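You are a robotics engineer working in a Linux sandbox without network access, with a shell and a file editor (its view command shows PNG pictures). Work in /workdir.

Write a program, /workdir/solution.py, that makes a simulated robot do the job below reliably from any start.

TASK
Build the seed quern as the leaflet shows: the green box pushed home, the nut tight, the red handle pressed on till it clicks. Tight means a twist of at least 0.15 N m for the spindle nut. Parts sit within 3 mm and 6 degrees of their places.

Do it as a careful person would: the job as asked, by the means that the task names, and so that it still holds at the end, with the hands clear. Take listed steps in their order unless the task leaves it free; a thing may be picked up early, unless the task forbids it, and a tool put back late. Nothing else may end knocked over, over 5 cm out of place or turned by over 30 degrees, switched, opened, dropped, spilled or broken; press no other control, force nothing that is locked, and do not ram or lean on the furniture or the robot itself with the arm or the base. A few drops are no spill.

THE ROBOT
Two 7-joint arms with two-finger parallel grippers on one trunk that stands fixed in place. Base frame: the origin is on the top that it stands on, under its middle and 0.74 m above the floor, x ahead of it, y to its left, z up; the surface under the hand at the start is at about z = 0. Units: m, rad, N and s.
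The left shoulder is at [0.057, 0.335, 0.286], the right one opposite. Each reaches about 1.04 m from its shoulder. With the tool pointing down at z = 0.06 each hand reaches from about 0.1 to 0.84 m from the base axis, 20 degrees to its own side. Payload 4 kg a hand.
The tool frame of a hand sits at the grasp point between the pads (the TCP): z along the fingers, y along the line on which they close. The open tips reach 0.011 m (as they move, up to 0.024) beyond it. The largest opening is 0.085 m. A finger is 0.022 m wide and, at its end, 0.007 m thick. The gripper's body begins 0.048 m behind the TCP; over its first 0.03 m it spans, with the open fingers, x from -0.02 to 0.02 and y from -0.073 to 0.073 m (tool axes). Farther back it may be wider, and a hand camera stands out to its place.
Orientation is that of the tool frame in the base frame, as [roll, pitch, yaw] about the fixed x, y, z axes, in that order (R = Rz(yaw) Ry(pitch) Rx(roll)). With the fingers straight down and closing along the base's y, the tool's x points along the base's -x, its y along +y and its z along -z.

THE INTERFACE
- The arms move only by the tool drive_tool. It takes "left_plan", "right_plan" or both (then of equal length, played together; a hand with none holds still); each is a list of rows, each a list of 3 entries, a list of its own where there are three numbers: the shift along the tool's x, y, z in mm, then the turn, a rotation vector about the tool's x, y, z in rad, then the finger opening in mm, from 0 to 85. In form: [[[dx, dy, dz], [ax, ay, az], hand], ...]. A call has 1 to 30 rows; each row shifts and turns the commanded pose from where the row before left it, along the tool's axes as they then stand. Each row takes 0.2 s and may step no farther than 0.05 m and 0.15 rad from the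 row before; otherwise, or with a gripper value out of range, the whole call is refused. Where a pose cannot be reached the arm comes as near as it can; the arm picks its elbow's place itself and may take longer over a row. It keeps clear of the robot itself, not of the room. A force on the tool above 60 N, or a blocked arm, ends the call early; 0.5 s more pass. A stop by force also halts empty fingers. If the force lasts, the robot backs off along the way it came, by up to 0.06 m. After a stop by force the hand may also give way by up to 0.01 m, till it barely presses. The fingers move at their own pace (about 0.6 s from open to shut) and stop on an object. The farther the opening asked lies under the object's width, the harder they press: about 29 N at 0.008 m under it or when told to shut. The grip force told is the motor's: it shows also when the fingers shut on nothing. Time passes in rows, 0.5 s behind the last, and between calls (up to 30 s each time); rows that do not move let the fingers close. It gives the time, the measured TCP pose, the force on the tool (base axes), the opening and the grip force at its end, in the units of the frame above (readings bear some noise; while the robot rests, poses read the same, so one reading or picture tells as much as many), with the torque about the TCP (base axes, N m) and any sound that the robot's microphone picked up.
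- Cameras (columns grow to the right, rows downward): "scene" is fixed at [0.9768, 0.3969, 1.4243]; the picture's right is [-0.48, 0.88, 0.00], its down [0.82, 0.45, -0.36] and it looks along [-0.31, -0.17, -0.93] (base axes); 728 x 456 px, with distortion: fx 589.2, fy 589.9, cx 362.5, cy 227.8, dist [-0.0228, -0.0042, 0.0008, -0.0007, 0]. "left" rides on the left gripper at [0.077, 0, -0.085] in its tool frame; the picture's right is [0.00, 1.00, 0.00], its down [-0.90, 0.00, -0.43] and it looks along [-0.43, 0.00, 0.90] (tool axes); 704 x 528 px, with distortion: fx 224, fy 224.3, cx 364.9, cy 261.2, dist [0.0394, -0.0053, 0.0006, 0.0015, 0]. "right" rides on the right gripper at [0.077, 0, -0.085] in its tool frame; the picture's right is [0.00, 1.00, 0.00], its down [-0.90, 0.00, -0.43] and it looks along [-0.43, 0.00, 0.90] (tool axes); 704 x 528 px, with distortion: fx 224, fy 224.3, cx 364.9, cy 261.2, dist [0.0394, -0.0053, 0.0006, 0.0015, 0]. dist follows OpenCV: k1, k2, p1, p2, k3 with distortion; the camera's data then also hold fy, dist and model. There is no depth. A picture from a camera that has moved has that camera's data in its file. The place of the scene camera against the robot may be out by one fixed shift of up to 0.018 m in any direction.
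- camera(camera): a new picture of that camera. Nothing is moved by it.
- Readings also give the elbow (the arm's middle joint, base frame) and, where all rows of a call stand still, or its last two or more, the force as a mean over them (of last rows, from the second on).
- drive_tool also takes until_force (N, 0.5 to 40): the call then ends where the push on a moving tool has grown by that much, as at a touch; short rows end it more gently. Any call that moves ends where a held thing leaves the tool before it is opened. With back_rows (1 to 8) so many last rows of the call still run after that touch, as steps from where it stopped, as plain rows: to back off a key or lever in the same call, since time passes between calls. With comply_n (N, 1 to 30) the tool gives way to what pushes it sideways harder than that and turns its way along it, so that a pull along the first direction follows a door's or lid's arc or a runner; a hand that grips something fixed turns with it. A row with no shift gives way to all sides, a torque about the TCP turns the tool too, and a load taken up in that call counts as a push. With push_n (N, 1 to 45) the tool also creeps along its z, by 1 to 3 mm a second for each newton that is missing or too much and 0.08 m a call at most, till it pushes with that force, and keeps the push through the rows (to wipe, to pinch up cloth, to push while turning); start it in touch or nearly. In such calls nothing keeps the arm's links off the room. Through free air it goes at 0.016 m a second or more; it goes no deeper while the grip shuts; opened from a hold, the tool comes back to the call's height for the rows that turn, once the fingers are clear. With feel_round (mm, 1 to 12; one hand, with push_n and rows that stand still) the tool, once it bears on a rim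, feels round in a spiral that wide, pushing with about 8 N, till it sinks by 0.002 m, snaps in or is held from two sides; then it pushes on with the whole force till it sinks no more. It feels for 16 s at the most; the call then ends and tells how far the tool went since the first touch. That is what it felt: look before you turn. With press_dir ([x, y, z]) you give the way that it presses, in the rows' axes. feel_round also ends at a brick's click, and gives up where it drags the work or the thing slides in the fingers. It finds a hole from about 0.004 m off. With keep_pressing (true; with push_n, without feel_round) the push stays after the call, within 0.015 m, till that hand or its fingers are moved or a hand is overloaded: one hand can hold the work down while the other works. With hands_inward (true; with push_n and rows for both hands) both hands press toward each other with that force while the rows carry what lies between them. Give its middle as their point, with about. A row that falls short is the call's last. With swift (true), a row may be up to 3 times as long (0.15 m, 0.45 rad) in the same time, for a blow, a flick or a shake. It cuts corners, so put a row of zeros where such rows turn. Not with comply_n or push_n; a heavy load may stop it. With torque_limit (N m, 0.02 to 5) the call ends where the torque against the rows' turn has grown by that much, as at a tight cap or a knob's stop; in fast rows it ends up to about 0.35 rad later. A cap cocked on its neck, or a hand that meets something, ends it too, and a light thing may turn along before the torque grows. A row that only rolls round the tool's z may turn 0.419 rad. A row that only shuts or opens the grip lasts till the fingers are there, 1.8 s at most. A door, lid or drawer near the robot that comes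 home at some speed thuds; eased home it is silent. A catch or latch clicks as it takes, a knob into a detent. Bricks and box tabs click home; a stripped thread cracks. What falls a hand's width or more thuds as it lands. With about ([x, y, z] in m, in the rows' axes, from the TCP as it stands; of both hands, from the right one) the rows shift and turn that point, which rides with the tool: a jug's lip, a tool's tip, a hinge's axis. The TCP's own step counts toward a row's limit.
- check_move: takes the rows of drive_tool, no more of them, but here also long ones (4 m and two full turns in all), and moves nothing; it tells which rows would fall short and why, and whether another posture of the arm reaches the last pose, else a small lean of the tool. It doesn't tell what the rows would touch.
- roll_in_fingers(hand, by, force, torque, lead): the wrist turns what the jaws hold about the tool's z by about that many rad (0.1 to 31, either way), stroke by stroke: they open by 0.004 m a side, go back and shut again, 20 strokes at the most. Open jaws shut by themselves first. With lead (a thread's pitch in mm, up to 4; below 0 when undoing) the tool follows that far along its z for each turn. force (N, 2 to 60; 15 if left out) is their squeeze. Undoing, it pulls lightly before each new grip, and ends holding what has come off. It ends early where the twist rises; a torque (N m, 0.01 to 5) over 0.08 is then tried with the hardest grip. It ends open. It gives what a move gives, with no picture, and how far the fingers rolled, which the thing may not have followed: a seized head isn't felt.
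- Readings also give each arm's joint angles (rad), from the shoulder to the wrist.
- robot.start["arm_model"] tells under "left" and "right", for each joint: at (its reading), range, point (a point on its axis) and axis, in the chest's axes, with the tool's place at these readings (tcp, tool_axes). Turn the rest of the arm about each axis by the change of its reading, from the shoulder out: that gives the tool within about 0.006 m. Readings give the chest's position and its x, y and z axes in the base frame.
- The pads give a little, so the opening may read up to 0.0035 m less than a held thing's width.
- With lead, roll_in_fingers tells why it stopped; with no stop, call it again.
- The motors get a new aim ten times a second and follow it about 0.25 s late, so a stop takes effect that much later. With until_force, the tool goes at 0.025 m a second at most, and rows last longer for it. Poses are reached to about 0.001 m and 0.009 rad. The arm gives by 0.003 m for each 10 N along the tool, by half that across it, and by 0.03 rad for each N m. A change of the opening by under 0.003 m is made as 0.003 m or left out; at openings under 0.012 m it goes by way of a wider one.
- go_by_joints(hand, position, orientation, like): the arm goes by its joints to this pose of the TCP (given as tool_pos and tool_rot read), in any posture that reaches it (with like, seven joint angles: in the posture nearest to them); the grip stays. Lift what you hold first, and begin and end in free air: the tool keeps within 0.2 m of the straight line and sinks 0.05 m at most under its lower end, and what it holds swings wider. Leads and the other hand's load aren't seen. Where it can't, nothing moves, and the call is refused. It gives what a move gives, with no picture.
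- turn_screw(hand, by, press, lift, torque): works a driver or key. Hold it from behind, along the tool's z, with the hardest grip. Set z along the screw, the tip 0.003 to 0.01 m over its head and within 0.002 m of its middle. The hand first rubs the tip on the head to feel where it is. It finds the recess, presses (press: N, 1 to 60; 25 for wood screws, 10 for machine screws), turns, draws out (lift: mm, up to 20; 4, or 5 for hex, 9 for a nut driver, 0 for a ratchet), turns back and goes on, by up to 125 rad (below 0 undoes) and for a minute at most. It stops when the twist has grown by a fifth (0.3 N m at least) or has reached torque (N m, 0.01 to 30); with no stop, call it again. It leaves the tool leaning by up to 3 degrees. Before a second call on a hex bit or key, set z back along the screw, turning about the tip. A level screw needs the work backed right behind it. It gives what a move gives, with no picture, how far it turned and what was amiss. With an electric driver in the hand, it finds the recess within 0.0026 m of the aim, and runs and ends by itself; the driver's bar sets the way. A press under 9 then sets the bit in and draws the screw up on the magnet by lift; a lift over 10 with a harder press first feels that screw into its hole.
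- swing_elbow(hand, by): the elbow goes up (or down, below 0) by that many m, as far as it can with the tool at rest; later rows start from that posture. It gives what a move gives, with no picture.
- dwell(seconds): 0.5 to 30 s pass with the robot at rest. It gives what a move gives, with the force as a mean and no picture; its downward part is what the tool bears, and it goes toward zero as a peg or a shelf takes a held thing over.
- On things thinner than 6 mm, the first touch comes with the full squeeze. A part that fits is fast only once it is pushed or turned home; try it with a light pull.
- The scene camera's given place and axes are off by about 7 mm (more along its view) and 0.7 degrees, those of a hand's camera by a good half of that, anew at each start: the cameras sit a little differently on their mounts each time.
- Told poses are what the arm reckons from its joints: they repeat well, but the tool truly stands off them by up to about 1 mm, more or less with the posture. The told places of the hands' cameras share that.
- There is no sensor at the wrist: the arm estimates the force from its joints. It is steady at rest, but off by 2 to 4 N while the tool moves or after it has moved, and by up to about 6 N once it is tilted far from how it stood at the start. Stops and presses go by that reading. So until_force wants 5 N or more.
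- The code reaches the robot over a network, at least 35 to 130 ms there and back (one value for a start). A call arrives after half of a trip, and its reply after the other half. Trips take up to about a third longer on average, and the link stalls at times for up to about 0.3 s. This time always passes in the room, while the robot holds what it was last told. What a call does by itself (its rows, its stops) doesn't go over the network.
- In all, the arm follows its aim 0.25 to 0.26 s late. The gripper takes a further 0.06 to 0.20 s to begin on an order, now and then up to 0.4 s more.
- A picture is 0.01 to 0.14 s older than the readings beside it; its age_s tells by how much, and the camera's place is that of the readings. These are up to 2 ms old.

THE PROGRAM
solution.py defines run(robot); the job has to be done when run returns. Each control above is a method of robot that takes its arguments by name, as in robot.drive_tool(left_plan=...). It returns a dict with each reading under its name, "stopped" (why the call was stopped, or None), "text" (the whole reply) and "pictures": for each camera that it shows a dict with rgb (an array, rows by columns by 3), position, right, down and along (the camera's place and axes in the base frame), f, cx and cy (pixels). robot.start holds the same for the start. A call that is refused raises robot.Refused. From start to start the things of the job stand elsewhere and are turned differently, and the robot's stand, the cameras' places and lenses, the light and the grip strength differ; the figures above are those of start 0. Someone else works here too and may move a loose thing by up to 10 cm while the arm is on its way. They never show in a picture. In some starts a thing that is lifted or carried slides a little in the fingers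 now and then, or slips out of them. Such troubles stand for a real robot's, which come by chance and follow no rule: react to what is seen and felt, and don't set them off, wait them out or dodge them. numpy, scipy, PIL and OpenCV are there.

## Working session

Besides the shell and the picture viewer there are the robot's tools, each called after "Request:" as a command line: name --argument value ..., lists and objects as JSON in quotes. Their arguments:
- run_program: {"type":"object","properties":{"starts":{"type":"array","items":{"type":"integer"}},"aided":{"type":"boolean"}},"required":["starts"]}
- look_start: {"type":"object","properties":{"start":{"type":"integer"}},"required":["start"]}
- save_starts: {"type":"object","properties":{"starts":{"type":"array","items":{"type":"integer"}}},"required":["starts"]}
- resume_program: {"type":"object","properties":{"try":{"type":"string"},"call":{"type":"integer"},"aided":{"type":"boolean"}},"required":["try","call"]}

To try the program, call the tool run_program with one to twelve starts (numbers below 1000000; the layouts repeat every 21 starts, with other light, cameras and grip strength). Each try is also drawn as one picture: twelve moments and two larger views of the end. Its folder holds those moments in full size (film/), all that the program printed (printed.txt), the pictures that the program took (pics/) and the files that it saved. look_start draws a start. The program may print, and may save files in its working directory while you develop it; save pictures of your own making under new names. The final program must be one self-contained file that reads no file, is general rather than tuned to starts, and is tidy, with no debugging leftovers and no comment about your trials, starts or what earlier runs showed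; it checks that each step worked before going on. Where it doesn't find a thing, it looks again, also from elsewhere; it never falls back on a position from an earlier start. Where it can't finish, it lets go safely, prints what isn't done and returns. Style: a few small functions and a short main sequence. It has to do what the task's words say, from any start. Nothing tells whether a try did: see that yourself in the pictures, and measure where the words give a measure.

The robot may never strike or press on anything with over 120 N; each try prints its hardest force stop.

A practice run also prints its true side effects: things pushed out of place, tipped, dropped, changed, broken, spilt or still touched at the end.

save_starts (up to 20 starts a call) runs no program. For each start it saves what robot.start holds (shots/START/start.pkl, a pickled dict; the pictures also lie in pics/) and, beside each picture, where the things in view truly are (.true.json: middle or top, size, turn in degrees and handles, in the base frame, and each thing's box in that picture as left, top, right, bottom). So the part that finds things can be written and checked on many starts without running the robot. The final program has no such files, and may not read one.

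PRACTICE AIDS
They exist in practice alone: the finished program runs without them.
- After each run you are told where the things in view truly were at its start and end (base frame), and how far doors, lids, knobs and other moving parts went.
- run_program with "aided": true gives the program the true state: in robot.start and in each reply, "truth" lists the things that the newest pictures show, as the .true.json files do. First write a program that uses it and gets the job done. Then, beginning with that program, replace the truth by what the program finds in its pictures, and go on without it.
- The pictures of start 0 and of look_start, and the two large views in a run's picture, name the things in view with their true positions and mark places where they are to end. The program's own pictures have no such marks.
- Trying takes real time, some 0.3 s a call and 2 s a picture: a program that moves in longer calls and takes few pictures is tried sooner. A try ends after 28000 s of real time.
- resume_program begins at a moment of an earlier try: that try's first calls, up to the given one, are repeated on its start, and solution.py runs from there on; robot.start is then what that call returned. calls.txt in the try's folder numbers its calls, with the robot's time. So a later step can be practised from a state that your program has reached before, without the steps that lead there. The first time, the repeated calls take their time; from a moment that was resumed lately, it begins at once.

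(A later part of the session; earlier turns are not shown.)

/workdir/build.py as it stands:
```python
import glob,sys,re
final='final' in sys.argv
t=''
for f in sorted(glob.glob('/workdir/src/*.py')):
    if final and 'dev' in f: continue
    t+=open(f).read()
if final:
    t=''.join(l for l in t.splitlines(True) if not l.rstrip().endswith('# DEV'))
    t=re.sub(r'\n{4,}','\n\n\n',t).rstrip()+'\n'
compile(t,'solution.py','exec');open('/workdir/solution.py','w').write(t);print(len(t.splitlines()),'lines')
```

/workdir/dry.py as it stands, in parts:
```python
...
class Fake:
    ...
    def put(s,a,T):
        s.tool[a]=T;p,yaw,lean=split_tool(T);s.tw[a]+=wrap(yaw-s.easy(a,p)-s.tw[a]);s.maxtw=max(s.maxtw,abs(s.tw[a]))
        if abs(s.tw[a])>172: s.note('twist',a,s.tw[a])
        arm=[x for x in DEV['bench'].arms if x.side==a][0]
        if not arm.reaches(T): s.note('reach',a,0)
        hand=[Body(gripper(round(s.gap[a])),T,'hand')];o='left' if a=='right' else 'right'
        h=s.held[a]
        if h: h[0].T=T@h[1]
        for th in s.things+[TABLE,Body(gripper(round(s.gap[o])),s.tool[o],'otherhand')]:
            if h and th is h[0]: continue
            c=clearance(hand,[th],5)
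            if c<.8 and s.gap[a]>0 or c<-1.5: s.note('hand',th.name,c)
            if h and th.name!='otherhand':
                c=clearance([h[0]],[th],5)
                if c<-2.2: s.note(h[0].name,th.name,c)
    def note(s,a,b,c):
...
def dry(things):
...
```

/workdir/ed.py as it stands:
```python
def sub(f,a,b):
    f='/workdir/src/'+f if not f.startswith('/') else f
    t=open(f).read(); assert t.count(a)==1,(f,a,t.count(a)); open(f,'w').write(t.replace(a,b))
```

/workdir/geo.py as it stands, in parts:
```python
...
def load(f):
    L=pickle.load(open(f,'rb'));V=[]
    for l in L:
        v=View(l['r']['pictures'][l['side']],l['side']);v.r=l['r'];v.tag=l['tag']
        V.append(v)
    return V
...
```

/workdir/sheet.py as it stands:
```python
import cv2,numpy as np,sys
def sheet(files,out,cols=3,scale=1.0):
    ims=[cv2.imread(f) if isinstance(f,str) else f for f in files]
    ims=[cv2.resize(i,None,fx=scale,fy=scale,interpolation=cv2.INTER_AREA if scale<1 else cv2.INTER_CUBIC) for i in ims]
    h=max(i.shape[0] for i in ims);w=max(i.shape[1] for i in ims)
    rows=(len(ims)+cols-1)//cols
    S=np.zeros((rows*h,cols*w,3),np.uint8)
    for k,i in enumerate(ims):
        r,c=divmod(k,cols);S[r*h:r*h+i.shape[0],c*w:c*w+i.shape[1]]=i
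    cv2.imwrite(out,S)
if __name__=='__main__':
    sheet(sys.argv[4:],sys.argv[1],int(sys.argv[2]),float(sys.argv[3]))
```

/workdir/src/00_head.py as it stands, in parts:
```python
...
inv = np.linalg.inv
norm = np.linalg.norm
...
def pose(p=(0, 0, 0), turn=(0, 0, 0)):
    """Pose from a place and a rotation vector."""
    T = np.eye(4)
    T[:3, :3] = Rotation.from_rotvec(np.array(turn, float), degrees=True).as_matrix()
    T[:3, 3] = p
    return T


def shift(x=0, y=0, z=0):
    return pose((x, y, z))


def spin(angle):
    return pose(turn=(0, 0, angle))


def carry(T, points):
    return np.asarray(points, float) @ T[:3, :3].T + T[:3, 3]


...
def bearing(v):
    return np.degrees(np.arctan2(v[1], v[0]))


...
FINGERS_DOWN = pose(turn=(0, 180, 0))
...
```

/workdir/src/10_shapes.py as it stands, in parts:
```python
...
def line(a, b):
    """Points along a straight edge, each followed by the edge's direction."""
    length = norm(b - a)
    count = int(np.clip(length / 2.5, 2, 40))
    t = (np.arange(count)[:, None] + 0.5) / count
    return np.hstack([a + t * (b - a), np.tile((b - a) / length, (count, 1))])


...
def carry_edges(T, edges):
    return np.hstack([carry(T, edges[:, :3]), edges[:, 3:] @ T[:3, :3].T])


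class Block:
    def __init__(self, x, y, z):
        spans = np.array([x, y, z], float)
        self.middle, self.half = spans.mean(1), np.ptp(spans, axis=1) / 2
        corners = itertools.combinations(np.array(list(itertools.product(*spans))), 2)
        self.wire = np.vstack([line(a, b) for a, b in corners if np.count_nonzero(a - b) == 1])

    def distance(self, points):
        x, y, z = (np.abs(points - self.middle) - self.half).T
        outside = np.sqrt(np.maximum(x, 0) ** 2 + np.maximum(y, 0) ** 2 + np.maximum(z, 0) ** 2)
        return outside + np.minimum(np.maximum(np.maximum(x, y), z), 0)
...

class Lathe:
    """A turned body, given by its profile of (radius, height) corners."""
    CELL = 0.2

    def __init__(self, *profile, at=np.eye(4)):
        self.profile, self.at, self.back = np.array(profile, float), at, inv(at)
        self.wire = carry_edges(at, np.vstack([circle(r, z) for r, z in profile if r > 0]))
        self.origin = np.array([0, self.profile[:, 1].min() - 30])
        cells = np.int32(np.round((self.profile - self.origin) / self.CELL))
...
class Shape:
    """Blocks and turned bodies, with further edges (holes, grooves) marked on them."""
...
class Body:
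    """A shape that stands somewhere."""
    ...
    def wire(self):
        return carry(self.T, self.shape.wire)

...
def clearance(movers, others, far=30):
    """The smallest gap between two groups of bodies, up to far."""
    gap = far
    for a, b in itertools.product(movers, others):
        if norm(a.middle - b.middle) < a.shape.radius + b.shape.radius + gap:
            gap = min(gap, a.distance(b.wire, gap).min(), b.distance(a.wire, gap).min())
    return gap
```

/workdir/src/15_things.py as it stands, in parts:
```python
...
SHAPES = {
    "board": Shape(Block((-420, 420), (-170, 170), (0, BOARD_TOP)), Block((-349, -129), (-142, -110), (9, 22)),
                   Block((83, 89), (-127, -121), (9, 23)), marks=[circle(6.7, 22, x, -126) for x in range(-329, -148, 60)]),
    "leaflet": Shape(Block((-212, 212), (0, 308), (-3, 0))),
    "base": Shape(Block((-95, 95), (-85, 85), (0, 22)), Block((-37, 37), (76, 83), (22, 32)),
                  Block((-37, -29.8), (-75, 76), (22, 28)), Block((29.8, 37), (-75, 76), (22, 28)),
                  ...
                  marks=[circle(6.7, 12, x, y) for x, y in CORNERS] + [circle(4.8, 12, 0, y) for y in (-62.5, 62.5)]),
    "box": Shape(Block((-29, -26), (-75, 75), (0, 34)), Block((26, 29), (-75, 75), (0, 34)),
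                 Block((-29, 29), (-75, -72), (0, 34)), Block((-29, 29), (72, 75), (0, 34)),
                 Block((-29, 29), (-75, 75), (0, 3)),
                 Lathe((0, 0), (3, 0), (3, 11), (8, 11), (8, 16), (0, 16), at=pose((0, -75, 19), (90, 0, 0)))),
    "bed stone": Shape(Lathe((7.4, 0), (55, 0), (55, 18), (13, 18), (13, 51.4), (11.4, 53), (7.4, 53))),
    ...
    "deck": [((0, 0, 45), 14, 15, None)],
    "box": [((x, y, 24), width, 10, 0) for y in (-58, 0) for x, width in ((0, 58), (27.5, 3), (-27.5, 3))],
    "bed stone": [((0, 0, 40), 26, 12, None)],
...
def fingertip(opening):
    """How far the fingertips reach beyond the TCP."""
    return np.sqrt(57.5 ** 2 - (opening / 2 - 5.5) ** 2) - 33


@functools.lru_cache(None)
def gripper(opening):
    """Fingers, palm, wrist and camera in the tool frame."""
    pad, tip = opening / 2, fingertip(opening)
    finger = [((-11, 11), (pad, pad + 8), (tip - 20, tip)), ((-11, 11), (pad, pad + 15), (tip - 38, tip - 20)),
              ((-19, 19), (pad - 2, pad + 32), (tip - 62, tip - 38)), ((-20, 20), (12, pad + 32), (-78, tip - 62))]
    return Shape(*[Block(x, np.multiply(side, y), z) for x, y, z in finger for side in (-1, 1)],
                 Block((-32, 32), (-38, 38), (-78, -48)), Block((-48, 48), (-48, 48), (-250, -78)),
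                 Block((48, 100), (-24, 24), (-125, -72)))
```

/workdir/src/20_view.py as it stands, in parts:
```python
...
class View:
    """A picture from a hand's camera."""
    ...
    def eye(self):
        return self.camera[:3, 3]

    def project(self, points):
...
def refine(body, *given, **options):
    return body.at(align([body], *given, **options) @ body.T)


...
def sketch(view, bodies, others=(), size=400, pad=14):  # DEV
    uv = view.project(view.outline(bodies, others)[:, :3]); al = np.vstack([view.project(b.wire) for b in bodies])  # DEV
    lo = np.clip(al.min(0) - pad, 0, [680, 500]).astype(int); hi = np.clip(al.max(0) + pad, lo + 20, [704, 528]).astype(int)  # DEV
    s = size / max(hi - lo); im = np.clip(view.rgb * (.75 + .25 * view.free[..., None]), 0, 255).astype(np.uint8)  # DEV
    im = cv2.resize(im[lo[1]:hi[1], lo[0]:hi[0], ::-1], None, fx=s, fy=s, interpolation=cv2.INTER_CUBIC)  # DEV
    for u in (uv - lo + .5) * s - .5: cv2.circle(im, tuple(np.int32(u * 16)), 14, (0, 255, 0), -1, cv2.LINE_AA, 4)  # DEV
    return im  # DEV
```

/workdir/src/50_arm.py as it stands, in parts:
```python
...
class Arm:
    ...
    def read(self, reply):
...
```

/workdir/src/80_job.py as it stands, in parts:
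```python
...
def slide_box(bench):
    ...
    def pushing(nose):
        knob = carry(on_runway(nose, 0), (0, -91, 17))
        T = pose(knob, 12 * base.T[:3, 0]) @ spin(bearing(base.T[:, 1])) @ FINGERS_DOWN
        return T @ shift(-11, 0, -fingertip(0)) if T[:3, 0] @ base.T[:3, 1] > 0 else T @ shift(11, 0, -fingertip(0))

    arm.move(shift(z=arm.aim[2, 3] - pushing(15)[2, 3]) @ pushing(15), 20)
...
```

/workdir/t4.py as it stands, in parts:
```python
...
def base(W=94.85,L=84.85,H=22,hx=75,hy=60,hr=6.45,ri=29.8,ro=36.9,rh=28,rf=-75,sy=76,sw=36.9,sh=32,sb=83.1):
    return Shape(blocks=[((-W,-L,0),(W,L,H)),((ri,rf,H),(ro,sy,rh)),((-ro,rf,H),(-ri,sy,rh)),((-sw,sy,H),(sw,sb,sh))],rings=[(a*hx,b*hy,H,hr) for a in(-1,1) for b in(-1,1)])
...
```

```bash
cd /workdir && python3 - <<'E'
from ed import sub
sub('80_job.py','''        T = pose(knob, 12 * base.T[:3, 0]) @ spin(bearing(base.T[:, 1])) @ FINGERS_DOWN
        return T @ shift(-11, 0, -fingertip(0)) if T[:3, 0] @ base.T[:3, 1] > 0 else T @ shift(11, 0, -fingertip(0))
''','''        T = pose(knob, nose / 12 * base.T[:3, 0]) @ spin(bearing(-base.T[:, 1])) @ FINGERS_DOWN
        return T @ shift(-11, 0, -fingertip(0))
''')
sub('/workdir/dry.py',"if c<-2.2: s.note","if c<-2.2 and (h[0].name,th.name) not in(('pillar','base'),('deck','pillar'),('handle','runner')): s.note")
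sub('/workdir/dry.py',"            c=clearance(hand,[th],5)\n","            if th.name=='box' and s.gap[a]==0 and s.n>s.lastn-1 and clearance(hand,[th],5)<0: th.T=th.T@shift(y=-clearance(hand,[th],5)+.1)\n            c=clearance(hand,[th],5)\n")
sub('/workdir/dry.py',"s.n=0;","s.n=0;s.lastn=0;")
E
python3 dry.py  2>&1 | cut -c1-400; python3 build.py
```

```text
Not done: the handle cannot be grasped
== 0 t 371 cpu 8 tw 159 parked [] [(107, 'hand', 'runner', -2.0)]
== 1 t 432 cpu 5 tw 146 parked [] []
Not done: the handle cannot be grasped
== 2 t 387 cpu 9 tw 156 parked [] [(108, 'hand', 'runner', 0.6), (130, 'hand', 'runner', -0.2)]
== 3 t 466 cpu 5 tw 131 parked [] [(53, 'hand', 'otherhand', -0.1), (117, 'hand', 'runner', -2.4)]
Not done: the hand cannot bring the box to its place
== 4 t 168 cpu 2 tw 50 parked [] []
== 5 t 459 cpu 6 tw 149 parked [] [(53, 'hand', 'otherhand', -0.4), (138, 'hand', 'runner', 0.2)]
Not done: the hand cannot bring the box to its place
== 6 t 169 cpu 2 tw 53 parked [] []
== 7 t 467 cpu 5 tw 146 parked [] [(55, 'hand', 'otherhand', -0.1), (119, 'hand', 'runner', 0.6)]
== 8 t 429 cpu 5 tw 152 parked [] [(107, 'hand', 'runner', 0.6)]
== 9 t 444 cpu 7 tw 170 parked [] [(107, 'hand', 'runner', 0.6), (129, 'hand', 'runner', -0.2)]
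== 10 t 429 cpu 5 tw 147 parked [] []
== 11 t 427 cpu 5 tw 151 parked [] []
Not done: the handle cannot be grasped
== 12 t 369 cpu 13 tw 184 parked [] [(86, 'twist', 'left', -175.9), (89, 'twist', 'left', -184.2)]
Not done: the hand cannot bring the box to its place
== 13 t 170 cpu 2 tw 53 parked [] []
== 14 t 430 cpu 5 tw 152 parked [] [(107, 'hand', 'runner', -2.0)]
== 15 t 432 cpu 5 tw 150 parked [] []
Not done: the hand cannot bring the box to its place
== 16 t 173 cpu 2 tw 50 parked [] []
== 17 t 462 cpu 5 tw 135 parked [] [(54, 'hand', 'otherhand', -0.0)]
== 18 t 431 cpu 8 tw 154 parked [] []
Not done: the hand cannot bring the box to its place
== 19 t 172 cpu 2 tw 50 parked [] []
Not done: the handle cannot be grasped
== 20 t 438 cpu 10 tw 149 parked [] [(40, 'hand', 'otherhand', -0.2), (63, 'hand', 'otherhand', -0.1)]
1330 lines
```

Request:
run_program --starts '[1,10,11]'

```text
start 1: the program ran to its end; ended at 272 s after 152 calls; force stops 0; side effects: sq drawer is still touched; picture: runs/014_start1/film.png
truly, at the start (base frame, m): quern base middle [0.497, -0.009, 0.026], turned 91.0 degrees; pillar middle [0.624, -0.044, 0.045], turned -145.0 degrees; pillar middle [0.681, -0.383, 0.045], turned -10.0 degrees; pillar middle [0.627, -0.087, 0.045], turned 80.0 degrees; pillar middle [0.601, -0.326, 0.045], turned -142.0 degrees; meal scoop box middle [0.457, 0.15, 0.026], turned 91.0 degrees; quern deck middle [0.45, -0.295, 0.047], turned 90.0 degrees; bed stone middle [0.393, 0.299, 0.036], turned 3.0 degrees; runner stone middle [0.57, 0.369, 0.027], turned -41.0 degrees; hopper middle [0.636, 0.196, 0.031], turned -140.0 degrees; spindle nut middle [0.678, -0.058, 0.016], turned -134.0 degrees; turning handle middle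 [0.623, 0.122, 0.018], turned -80.0 degrees; seed quern leaflet middle [0.203, 0.042, 0.133], turned 93.0 degrees; seed quern parts board middle [0.517, -0.008, 0.011], turned 91.0 degrees
truly, at the end (base frame, m): quern base middle [0.497, -0.009, 0.026], turned 91.0 degrees; pillar middle [0.439, -0.085, 0.056], turned 31.0 degrees; pillar middle [0.559, -0.082, 0.056], turned 54.0 degrees; pillar middle [0.436, 0.065, 0.056], turned -100.0 degrees; meal scoop box middle [0.672, -0.004, 0.066], turned 92.0 degrees; quern deck middle [0.498, -0.009, 0.119], turned 91.0 degrees; bed stone middle [0.393, 0.299, 0.036], turned 3.0 degrees; runner stone middle [0.57, 0.369, 0.027], turned -41.0 degrees; hopper middle [0.636, 0.196, 0.031], turned -140.0 degrees; spindle nut middle [0.678, -0.058, 0.016], turned -134.0 degrees; turning handle middle [0.621, 0.122, 0.018], turned -167.0 degrees; seed quern parts board middle [0.517, -0.008, 0.011], turned 91.0 degrees
Not done: the quern is not where it was
272/152 quern 0.0 [0.0,0.0,0.0] 0.0

start 10: the program ran to its end; ended at 287 s after 150 calls; force stops 0; side effects: sq drawer is still touched; picture: runs/014_start10/film.png
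truly, at the start (base frame, m): quern base middle [0.492, -0.019, 0.026], turned 89.0 degrees; pillar middle [0.526, -0.374, 0.045], turned -13.0 degrees; pillar middle [0.686, -0.293, 0.036], turned -83.0 degrees; pillar middle [0.456, -0.374, 0.045], turned -4.0 degrees; pillar middle [0.635, -0.415, 0.045], turned 56.0 degrees; meal scoop box middle [0.456, 0.142, 0.026], turned 89.0 degrees; quern deck middle [0.486, -0.26, 0.047], turned -1.0 degrees; bed stone middle [0.419, 0.262, 0.036], turned 89.0 degrees; runner stone middle [0.568, 0.332, 0.027], turned 19.0 degrees; hopper middle [0.681, 0.195, 0.031], turned 140.0 degrees; spindle nut middle [0.678, 0.031, 0.016], turned -74.0 degrees; turning handle middle [0.676, 0.107, 0.018], turned -59.0 degrees; seed quern parts board middle [0.511, -0.019, 0.011], turned 89.0 degrees; seed quern leaflet middle [0.209, -0.017, 0.133], turned 93.0 degrees
truly, at the end (base frame, m): quern base middle [0.492, -0.019, 0.026], turned 89.0 degrees; pillar middle [0.551, -0.094, 0.056], turned 28.0 degrees; pillar middle [0.432, 0.057, 0.056], turned 56.0 degrees; pillar middle [0.431, -0.093, 0.056], turned 94.0 degrees; meal scoop box middle [0.667, -0.019, 0.137], turned 90.0 degrees; quern deck middle [0.492, -0.019, 0.119], turned 90.0 degrees; bed stone middle [0.419, 0.262, 0.036], turned 89.0 degrees; runner stone middle [0.568, 0.332, 0.027], turned 19.0 degrees; hopper middle [0.681, 0.195, 0.031], turned 140.0 degrees; spindle nut middle [0.678, 0.031, 0.016], turned -74.0 degrees; turning handle middle [0.674, 0.105, 0.018], turned -144.0 degrees; seed quern parts board middle [0.511, -0.019, 0.011], turned 89.0 degrees
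Not done: the quern is not where it was
287/150 quern 0.3 [-0.1,-0.0,0.0] 0.06

start 11: the program ran to its end; ended at 291 s after 163 calls; force stops 0; side effects: sq drawer is still touched; picture: runs/014_start11/film.png
truly, at the start (base frame, m): quern base middle [0.49, 0.032, 0.026], turned 89.0 degrees; pillar middle [0.681, -0.329, 0.036], turned -141.0 degrees; pillar middle [0.668, -0.004, 0.045], turned 73.0 degrees; pillar middle [0.591, -0.243, 0.045], turned -108.0 degrees; pillar middle [0.604, -0.175, 0.045], turned -146.0 degrees; meal scoop box middle [0.473, 0.192, 0.026], turned 102.0 degrees; quern deck middle [0.451, -0.202, 0.047], turned 89.0 degrees; bed stone middle [0.4, 0.361, 0.036], turned 142.0 degrees; runner stone middle [0.586, 0.373, 0.027], turned 27.0 degrees; hopper middle [0.674, 0.179, 0.031], turned 81.0 degrees; spindle nut middle [0.662, -0.232, 0.016], turned 105.0 degrees; turning handle middle [0.677, 0.101, 0.018], turned 67.0 degrees; seed quern parts board middle [0.51, 0.032, 0.011], turned 89.0 degrees; seed quern leaflet middle [0.182, -0.013, 0.133], turned 93.0 degrees
truly, at the end (base frame, m): quern base middle [0.49, 0.032, 0.026], turned 89.0 degrees; pillar middle [0.43, -0.041, 0.056], turned -98.0 degrees; pillar middle [0.552, 0.106, 0.056], turned 89.0 degrees; pillar middle [0.55, -0.044, 0.056], turned -87.0 degrees; pillar middle [0.432, 0.109, 0.056], turned -113.0 degrees; meal scoop box middle [0.613, 0.028, 0.157], turned 89.0 degrees; quern deck middle [0.492, 0.032, 0.119], turned 89.0 degrees; bed stone middle [0.4, 0.361, 0.036], turned 142.0 degrees; runner stone middle [0.586, 0.373, 0.027], turned 27.0 degrees; hopper middle [0.674, 0.179, 0.031], turned 81.0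 degrees; spindle nut middle [0.662, -0.232, 0.016], turned 105.0 degrees; turning handle middle [0.675, 0.102, 0.018], turned 147.0 degrees; seed quern parts board middle [0.51, 0.032, 0.011], turned 89.0 degrees
Not done: the quern is not where it was
291/163 quern 0.0 [0.0,0.0,0.0] 0.0
```

```bash
cd /workdir && for s in 1 10 11; do echo "-- $s"; sed -n '/slide_box/,$p' runs/014_start$s/log.txt | cut -c1-200; done; sed -n '/fit_deck/,/slide_box/p' runs/014_start11/log.txt | cut -c1-200; python3 sheet.py v/a.png 3 0.6 $(for s in 1 10 11; do ls runs/014_start$s/pics/*left.png | tail -3; done)
```

```text
-- 1
245/134 STEP slide_box
254/139 way round box [47.0,-1.0]
254/139 examined [0.69,0.6] <box [448.1, 150.3, 7.9] yaw 90.9 tilt 0.0> moved [-0.4,-0.0,-1.3]
258/141 take left 0.51 [-0.9,-0.1,0.0] opening 27 cost 2.9 <tool [506.0, 179.0, 46.0] yaw -179 lean 0>
260/142 at grasp [-0.5,-0.3,0.4]
263/145 held box 0.51 moved [-0.2,0.1,-0.9] [0.1,-0.4,-0.5] gap 3.9
267/147 held box 0.55 moved [0.0,-0.1,0.2] [0.0,0.3,0.2] gap 3.9
267/147 quern 0.38 [-1.9,-0.3,0.3] 0.15
270/150 held box 0.53 moved [-0.0,0.0,-0.1] [0.1,0.0,-0.0] gap 3.9
270/150 quern 0.38 [0.0,0.0,0.2] 0.06
272/152 held box 0.55 moved [0.1,-0.2,-0.2] [0.1,-0.2,0.2] gap 3.9
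272/152 quern 0.0 [0.0,0.0,0.0] 0.0
272/152 END real 316 cpu 37 
-- 10
260/134 STEP slide_box
271/139 way round box [53.0,-6.0]
271/139 examined [0.67,0.61] <box [447.9, 143.2, 8.2] yaw 89.5 tilt 0.0> moved [0.7,0.7,-0.7]
275/141 take left 0.51 [-0.9,-0.3,0.3] opening 27 cost 2.9 <tool [506.0, 170.0, 47.0] yaw 180 lean 0>
278/142 at grasp [-0.0,0.1,-0.0]
280/145 held box 0.54 moved [0.0,-0.2,-0.1] [0.0,0.0,-0.4] gap 4.0
284/147 held box 0.59 moved [0.0,-0.1,0.1] [0.0,0.1,0.1] gap 4.0
284/147 quern 0.31 [-1.6,0.1,-0.0] 0.4
287/150 held box 0.58 moved [0.0,-0.0,-0.0] [0.0,-0.0,0.0] gap 4.0
287/150 quern 0.3 [-0.1,-0.0,0.0] 0.06
287/150 END real 326 cpu 37 
-- 11
268/150 STEP slide_box
277/155 way round box [53.0,-8.0]
277/155 examined [0.67,0.62] <box [464.8, 190.9, 8.1] yaw 101.7 tilt 0.0> moved [-0.8,-0.2,-0.6]
282/157 take left 0.51 [-0.5,-0.8,0.2] opening 72 cost 1.8 <tool [522.0, 203.0, 42.0] yaw -168 lean 0>
284/158 at grasp [-0.5,0.3,-0.2]
287/161 held box 0.54 moved [-0.7,0.3,0.6] [0.1,0.1,0.1] gap 58.0
291/163 held box 0.56 moved [0.0,0.0,0.3] [0.0,0.2,-0.1] gap 58.0
291/163 quern 0.0 [0.0,0.0,0.0] 0.0
291/163 END real 340 cpu 38 
240/130 STEP fit_deck
247/134 examined [0.79,0.79] <deck [452.7, -202.7, 8.8] yaw 88.8 tilt 0.0> moved [0.4,-0.5,-0.0]
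250/136 take right 0.78 [-0.3,-0.2,-0.1] opening 38 cost 0.4 <tool [453.0, -203.0, 63.0] yaw -157 lean 0>
254/137 at grasp [0.4,-0.0,0.2]
256/140 held deck 0.8 moved [-0.3,-0.3,0.0] [-0.3,0.2,-0.1] gap 14.0
259/142 held deck 0.74 moved [-0.0,-0.1,0.0] [-0.0,0.0,0.0] gap 14.0
259/142 quern 0.66 [0.7,0.2,-0.0] -0.23
262/145 held deck 0.78 moved [0.0,0.0,-0.0] [-0.0,-0.0,-0.1] gap 14.0
262/145 quern 0.66 [0.0,0.0,-0.0] -0.0
263/146 above [0.0,-0.6,14.5] tilt 0.3
265/147 lowered [0.2,0.1,0.6] [-0.1, 0.2, -0.5] None
268/150 confirm deck 0.75 [0.6,0.5,0.5] [-0.0,0.0,0.3]
268/150 STEP slide_box
```

View /workdir/v/a.png

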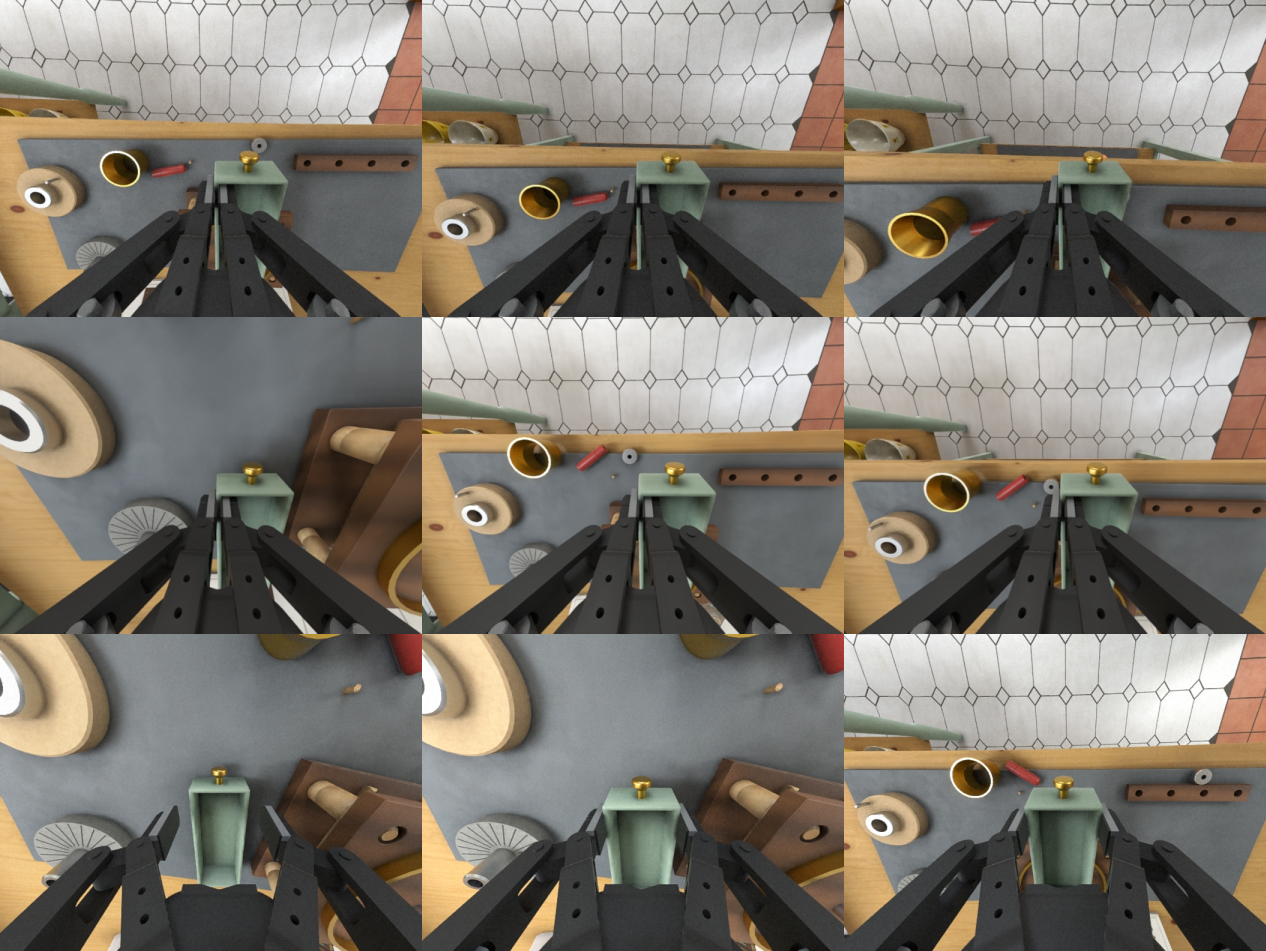

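```bash
cd /workdir && cat >> off.py <<'E'
import json
def run_views(d):
    """views of a dev run, keyed by call; each has .things (name,T) and .held"""
    P=pickle.load(open(f'/workdir/runs/{d}/views.pkl','rb'));out={}
    fs=sorted(f for f in glob.glob(f'/workdir/runs/{d}/pics/*.png') if not f.split('/')[-1].startswith('000'))
    assert len(fs)==len(P['views']),(len(fs),len(P['views']))
    class L(dict):
        def __missing__(s,c):
            r,f=out[c];pic=json.load(open(f[:-4]+'.json'));pic['rgb']=cv2.imread(f)[...,::-1]
            v=View(pic,types.SimpleNamespace(side=r['side'],tool=r['tool'],gap=r['gap'],mount=r['mount']));v.call=c;v.file=f
            v.things=[Body(SHAPES.get(k) or Shape(*SHAPES['board'].pieces[1:]),T,k) for k,T in r['things']]
            v.held=r['held'] and Body(SHAPES[r['held'][0]],r['tool']@r['held'][1],r['held'][0]);s[c]=v;return v
    for r,f in zip(P['views'],fs): out[r['call']]=r,f
    l=L();l.calls=list(out);return l
def thing(v,name): return [t for t in v.things if t.name==name][0]
E
cat > t18.py <<'E'
from off import *
V=run_views('014_start11');print(V.calls[-8:])
vs=[V[c] for c in V.calls[-5:-1]]
b=thing(vs[2],'box')
ims=[]
for v in vs:
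    B=v.held or b
    B=refine(B,[v] if v.held else vs[:3],[],(2,2,2,1,1,1))
    ims.append(sketch(v,[B],[],640))
sheet(ims,'v/a.png',2)
E
ls runs/014_start11/pics | head -5; python3 t18.py
```

```text
000_left.json
000_left.png
000_right.json
000_right.png
000_scene.json
[142, 145, 150, 153, 155, 157, 161, 163]
```

View /workdir/v/a.png

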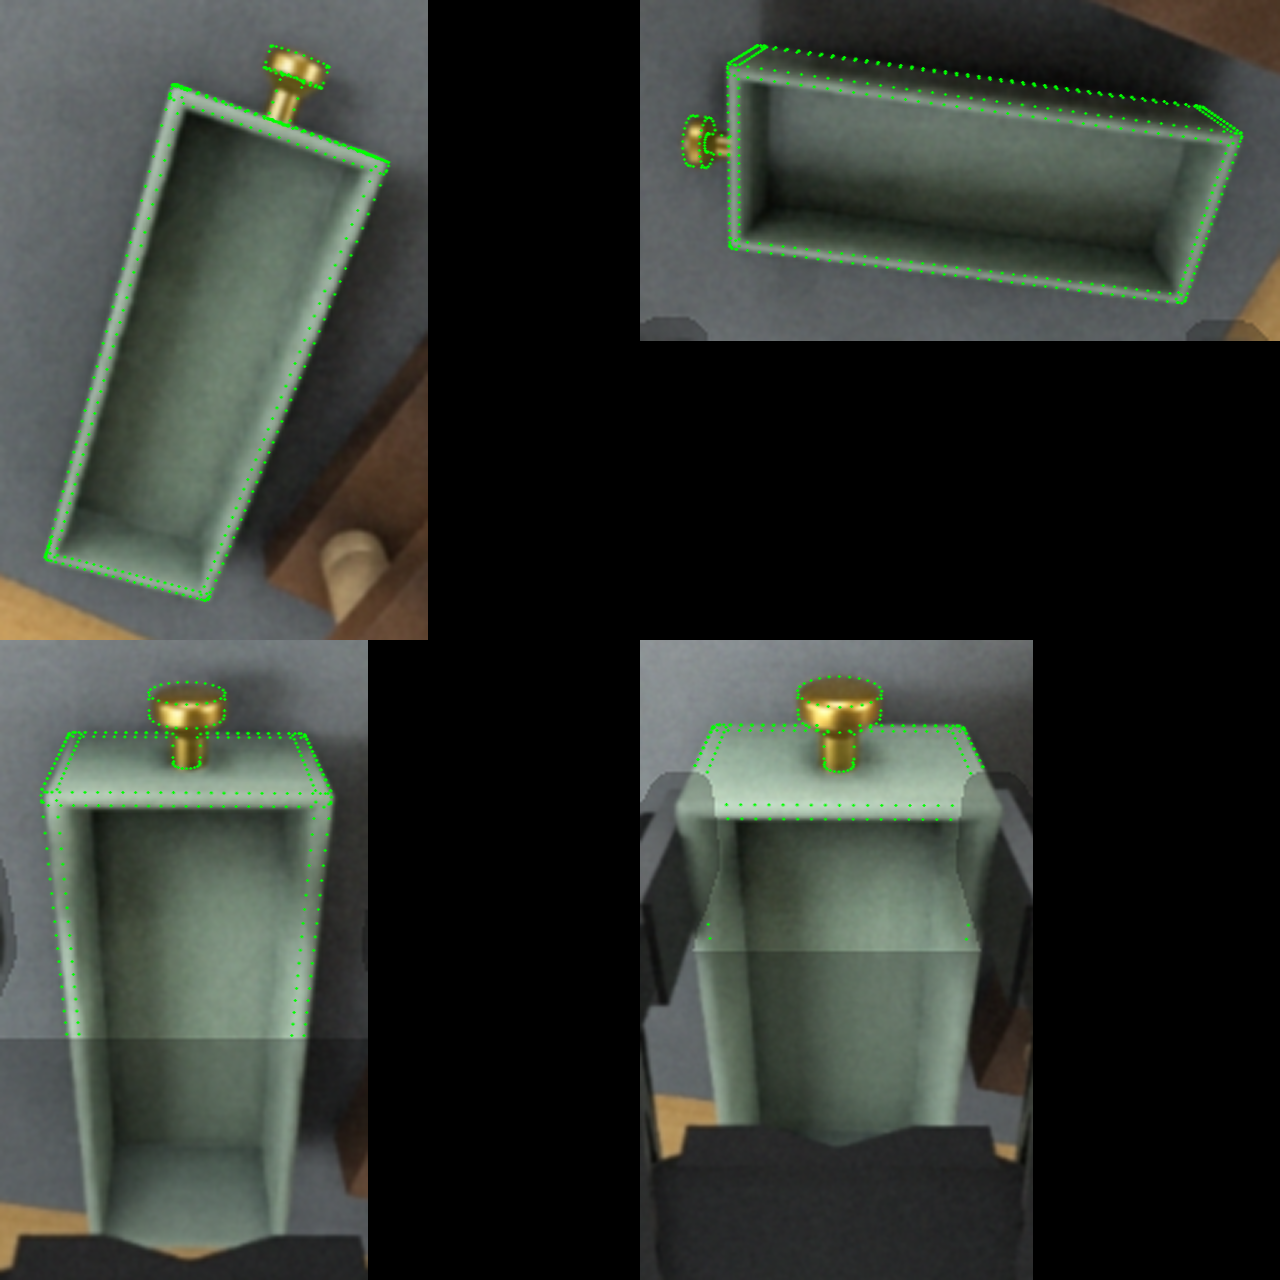

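```bash
cd /workdir && python3 - <<'E'
from ed import sub
sub('15_things.py','''    "box": Shape(Block((-29, -26), (-75, 75), (0, 34)), Block((26, 29), (-75, 75), (0, 34)),
                 Block((-29, 29), (-75, -72), (0, 34)), Block((-29, 29), (72, 75), (0, 34)),
                 Block((-29, 29), (-75, 75), (0, 3)),
''','''    "box": Shape(Tray((-29, 29), (-75, 75), (0, 34), 4),
''')
sub('15_things.py','''((0, 58), (27.5, 3), (-27.5, 3))''','''((0, 58), (27, 4), (-27, 4))''')
sub('10_shapes.py','''class Lathe:''','''class Tray(Block):
    """A block that is hollow and open at the top."""

    def __init__(self, x, y, z, wall):
        super().__init__(x, y, z)
        self.hollow = Block(np.add(x, (wall, -wall)), np.add(y, (wall, -wall)), (z[0] + wall, z[1] + 50))
        mouth = Block(np.add(x, (wall, -wall)), np.add(y, (wall, -wall)), z).wire
        self.wire = np.vstack([self.wire, mouth[mouth[:, 2] == z[1]]])

    def distance(self, points):
        return np.maximum(super().distance(points), -self.hollow.distance(points))


class Lathe:''')
sub('15_things.py','''Block((-32, 32), (-38, 38), (-78, -48))''','''Block((-20, 20), (-38, 38), (-78, -48))''')
E
cat > t18.py <<'E'
from off import *
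ims=[]
for d,cs in(('014_start11',(153,163,140,150)),('014_start1',(145,46))):
  V=run_views(d)
  for c in cs:
    v=V[c];im=np.clip(v.rgb[...,::-1]*1.6,0,255).astype(np.uint8).copy()
    im=cv2.resize(im[200:,130:600],None,fx=1.4,fy=1.4)
    for p,col in zip(gripper(round(v.arm.gap)).pieces[:-2],[(0,255,0)]*2+[(0,255,255)]*2+[(255,0,255)]*2+[(255,255,0)]*2+[(0,0,255)]):
        h=cv2.convexHull(np.int32((v.project(carry(v.tool,p.wire[:,:3]))-(130,200))*1.4));cv2.polylines(im,[h],True,col,1)
    ims.append(im)
sheet(ims,'v/a.png',2)
E
python3 t18.py
```

```text
(no output)
```

View /workdir/v/a.png

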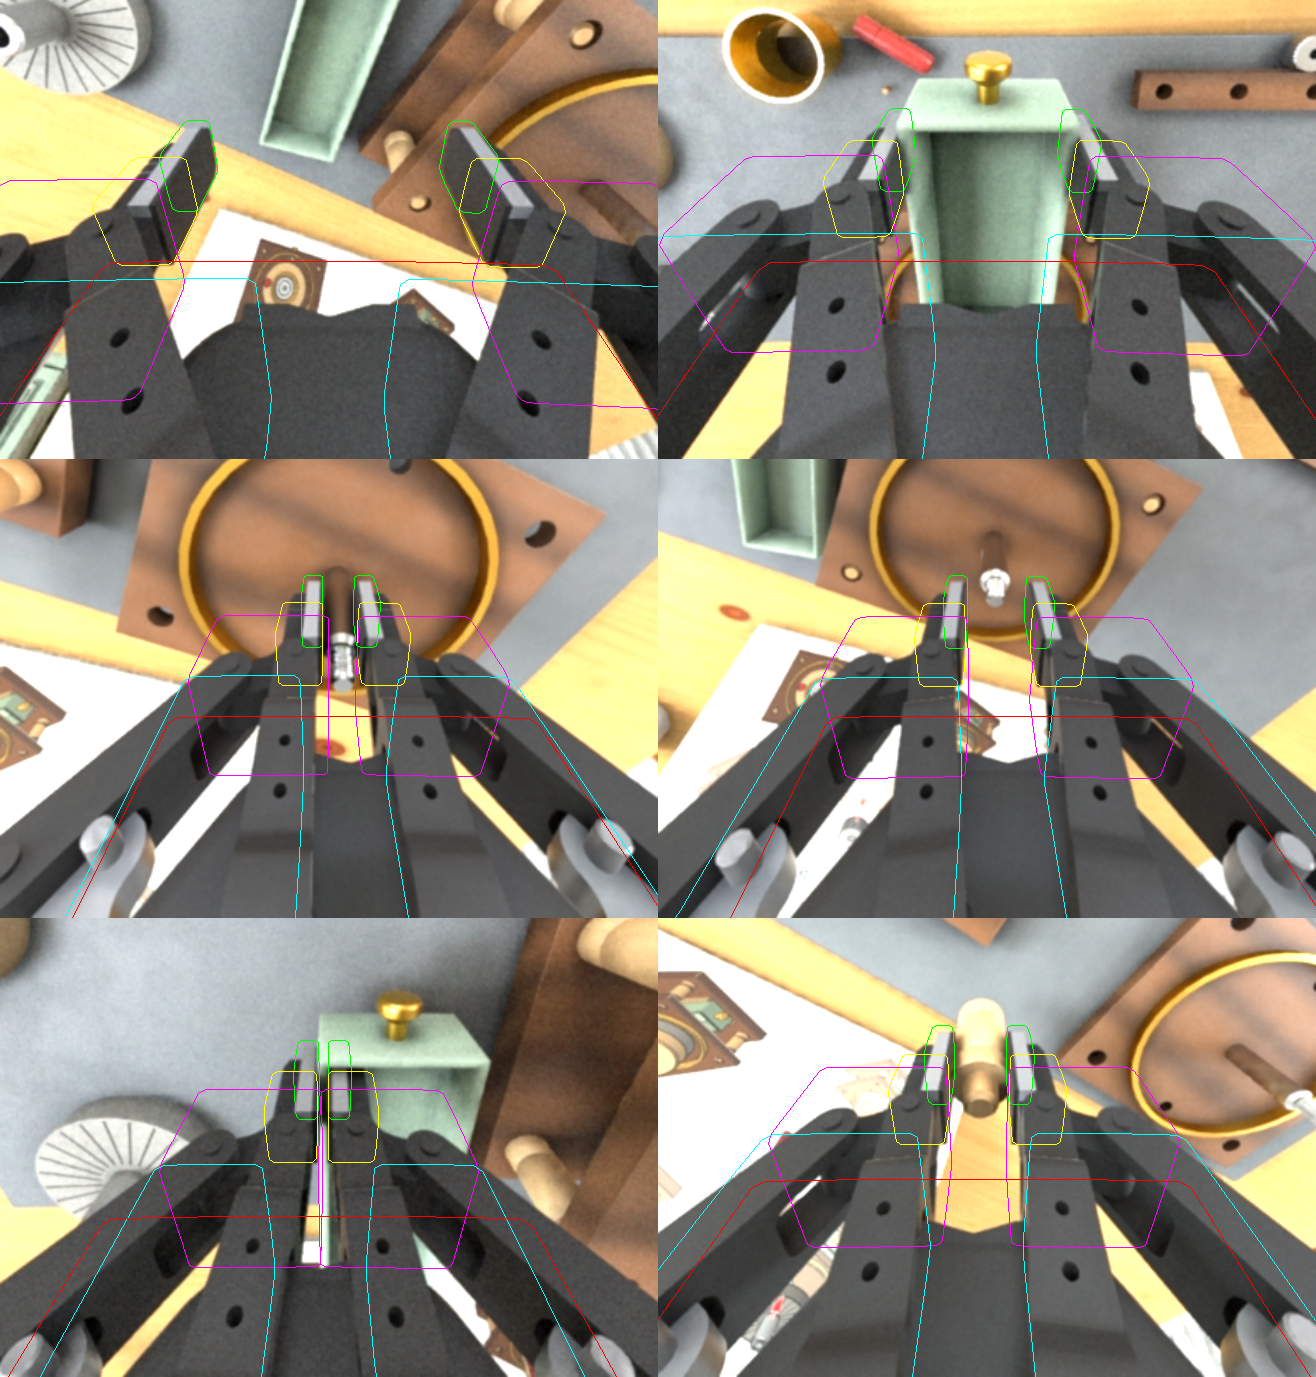

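```bash
cd /workdir && python3 - <<'E'
from ed import sub
sub('10_shapes.py','''    def __init__(self, x, y, z):
        spans = np.array([x, y, z], float)
        self.middle, self.half = spans.mean(1), np.ptp(spans, axis=1) / 2
        corners = itertools.combinations(np.array(list(itertools.product(*spans))), 2)
        self.wire = np.vstack([line(a, b) for a, b in corners if np.count_nonzero(a - b) == 1])

    def distance(self, points):
        x, y, z = (np.abs(points - self.middle) - self.half).T
''','''    def __init__(self, x, y, z, at=np.eye(4)):
        spans = np.array([x, y, z], float)
        self.back, self.half = inv(at @ pose(spans.mean(1))), np.ptp(spans, axis=1) / 2
        corners = itertools.combinations(np.array(list(itertools.product(*spans))), 2)
        self.wire = carry_edges(at, np.vstack([line(a, b) for a, b in corners if np.count_nonzero(a - b) == 1]))

    def distance(self, points):
        x, y, z = (np.abs(carry(self.back, points)) - self.half).T
''')
t=open('src/15_things.py').read()
t=t[:t.index('@functools.lru_cache(None)\ndef gripper')]+'''@functools.lru_cache(None)
def gripper(opening):
    """Pads, links, palm, wrist and camera in the tool frame."""
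    pad, tip = opening / 2, fingertip(opening)
    knuckle, heel, root, crank = np.array([(pad + 8, tip - 44), (pad + 26, tip - 51), (13, -78), (61, -63 - 0.28 * opening)])
    pieces = []
    for side in (spin(0), spin(180)):
        pieces += [Block((-11, 11), (pad, pad + 8), (tip - 20, tip), side),
                   Block((-11, 11), (pad, pad + 14), (tip - 40, tip - 20), side)]
        pieces += [Block((-half, half), (-6, norm(b - a) + 6), (-6, 6), side @ pose((0, *a), (bearing(b - a), 0, 0)))
                   for a, b, half in ((knuckle, root, 20), (knuckle, heel, 9), (heel, crank, 9))]
    return Shape(*pieces, Block((-20, 20), (-38, 38), (-78, -48)), Block((-48, 48), (-48, 48), (-250, -78)),
                 Block((48, 100), (-24, 24), (-125, -72)))
'''
open('src/15_things.py','w').write(t)
E
sed -i 's/for p,col in zip(gripper(round(v.arm.gap)).pieces\[:-2\],.*$/for p,col in zip(gripper(round(v.arm.gap)).pieces[:-2],[(0,255,0),(0,255,255),(255,0,255),(255,255,0),(0,128,255)]*2+[(0,0,255)]):/' t18.py; sed -i 's/fx=1.4,fy=1.4/fx=1,fy=1/; s/))\*1.4)/)))/; s/-(130,200))\*1.4/-(130,200))/; s/v\/a.png.,2/v\/a.png'"'"',3/' t18.py; python3 t18.py
```

```text
(no output)
```

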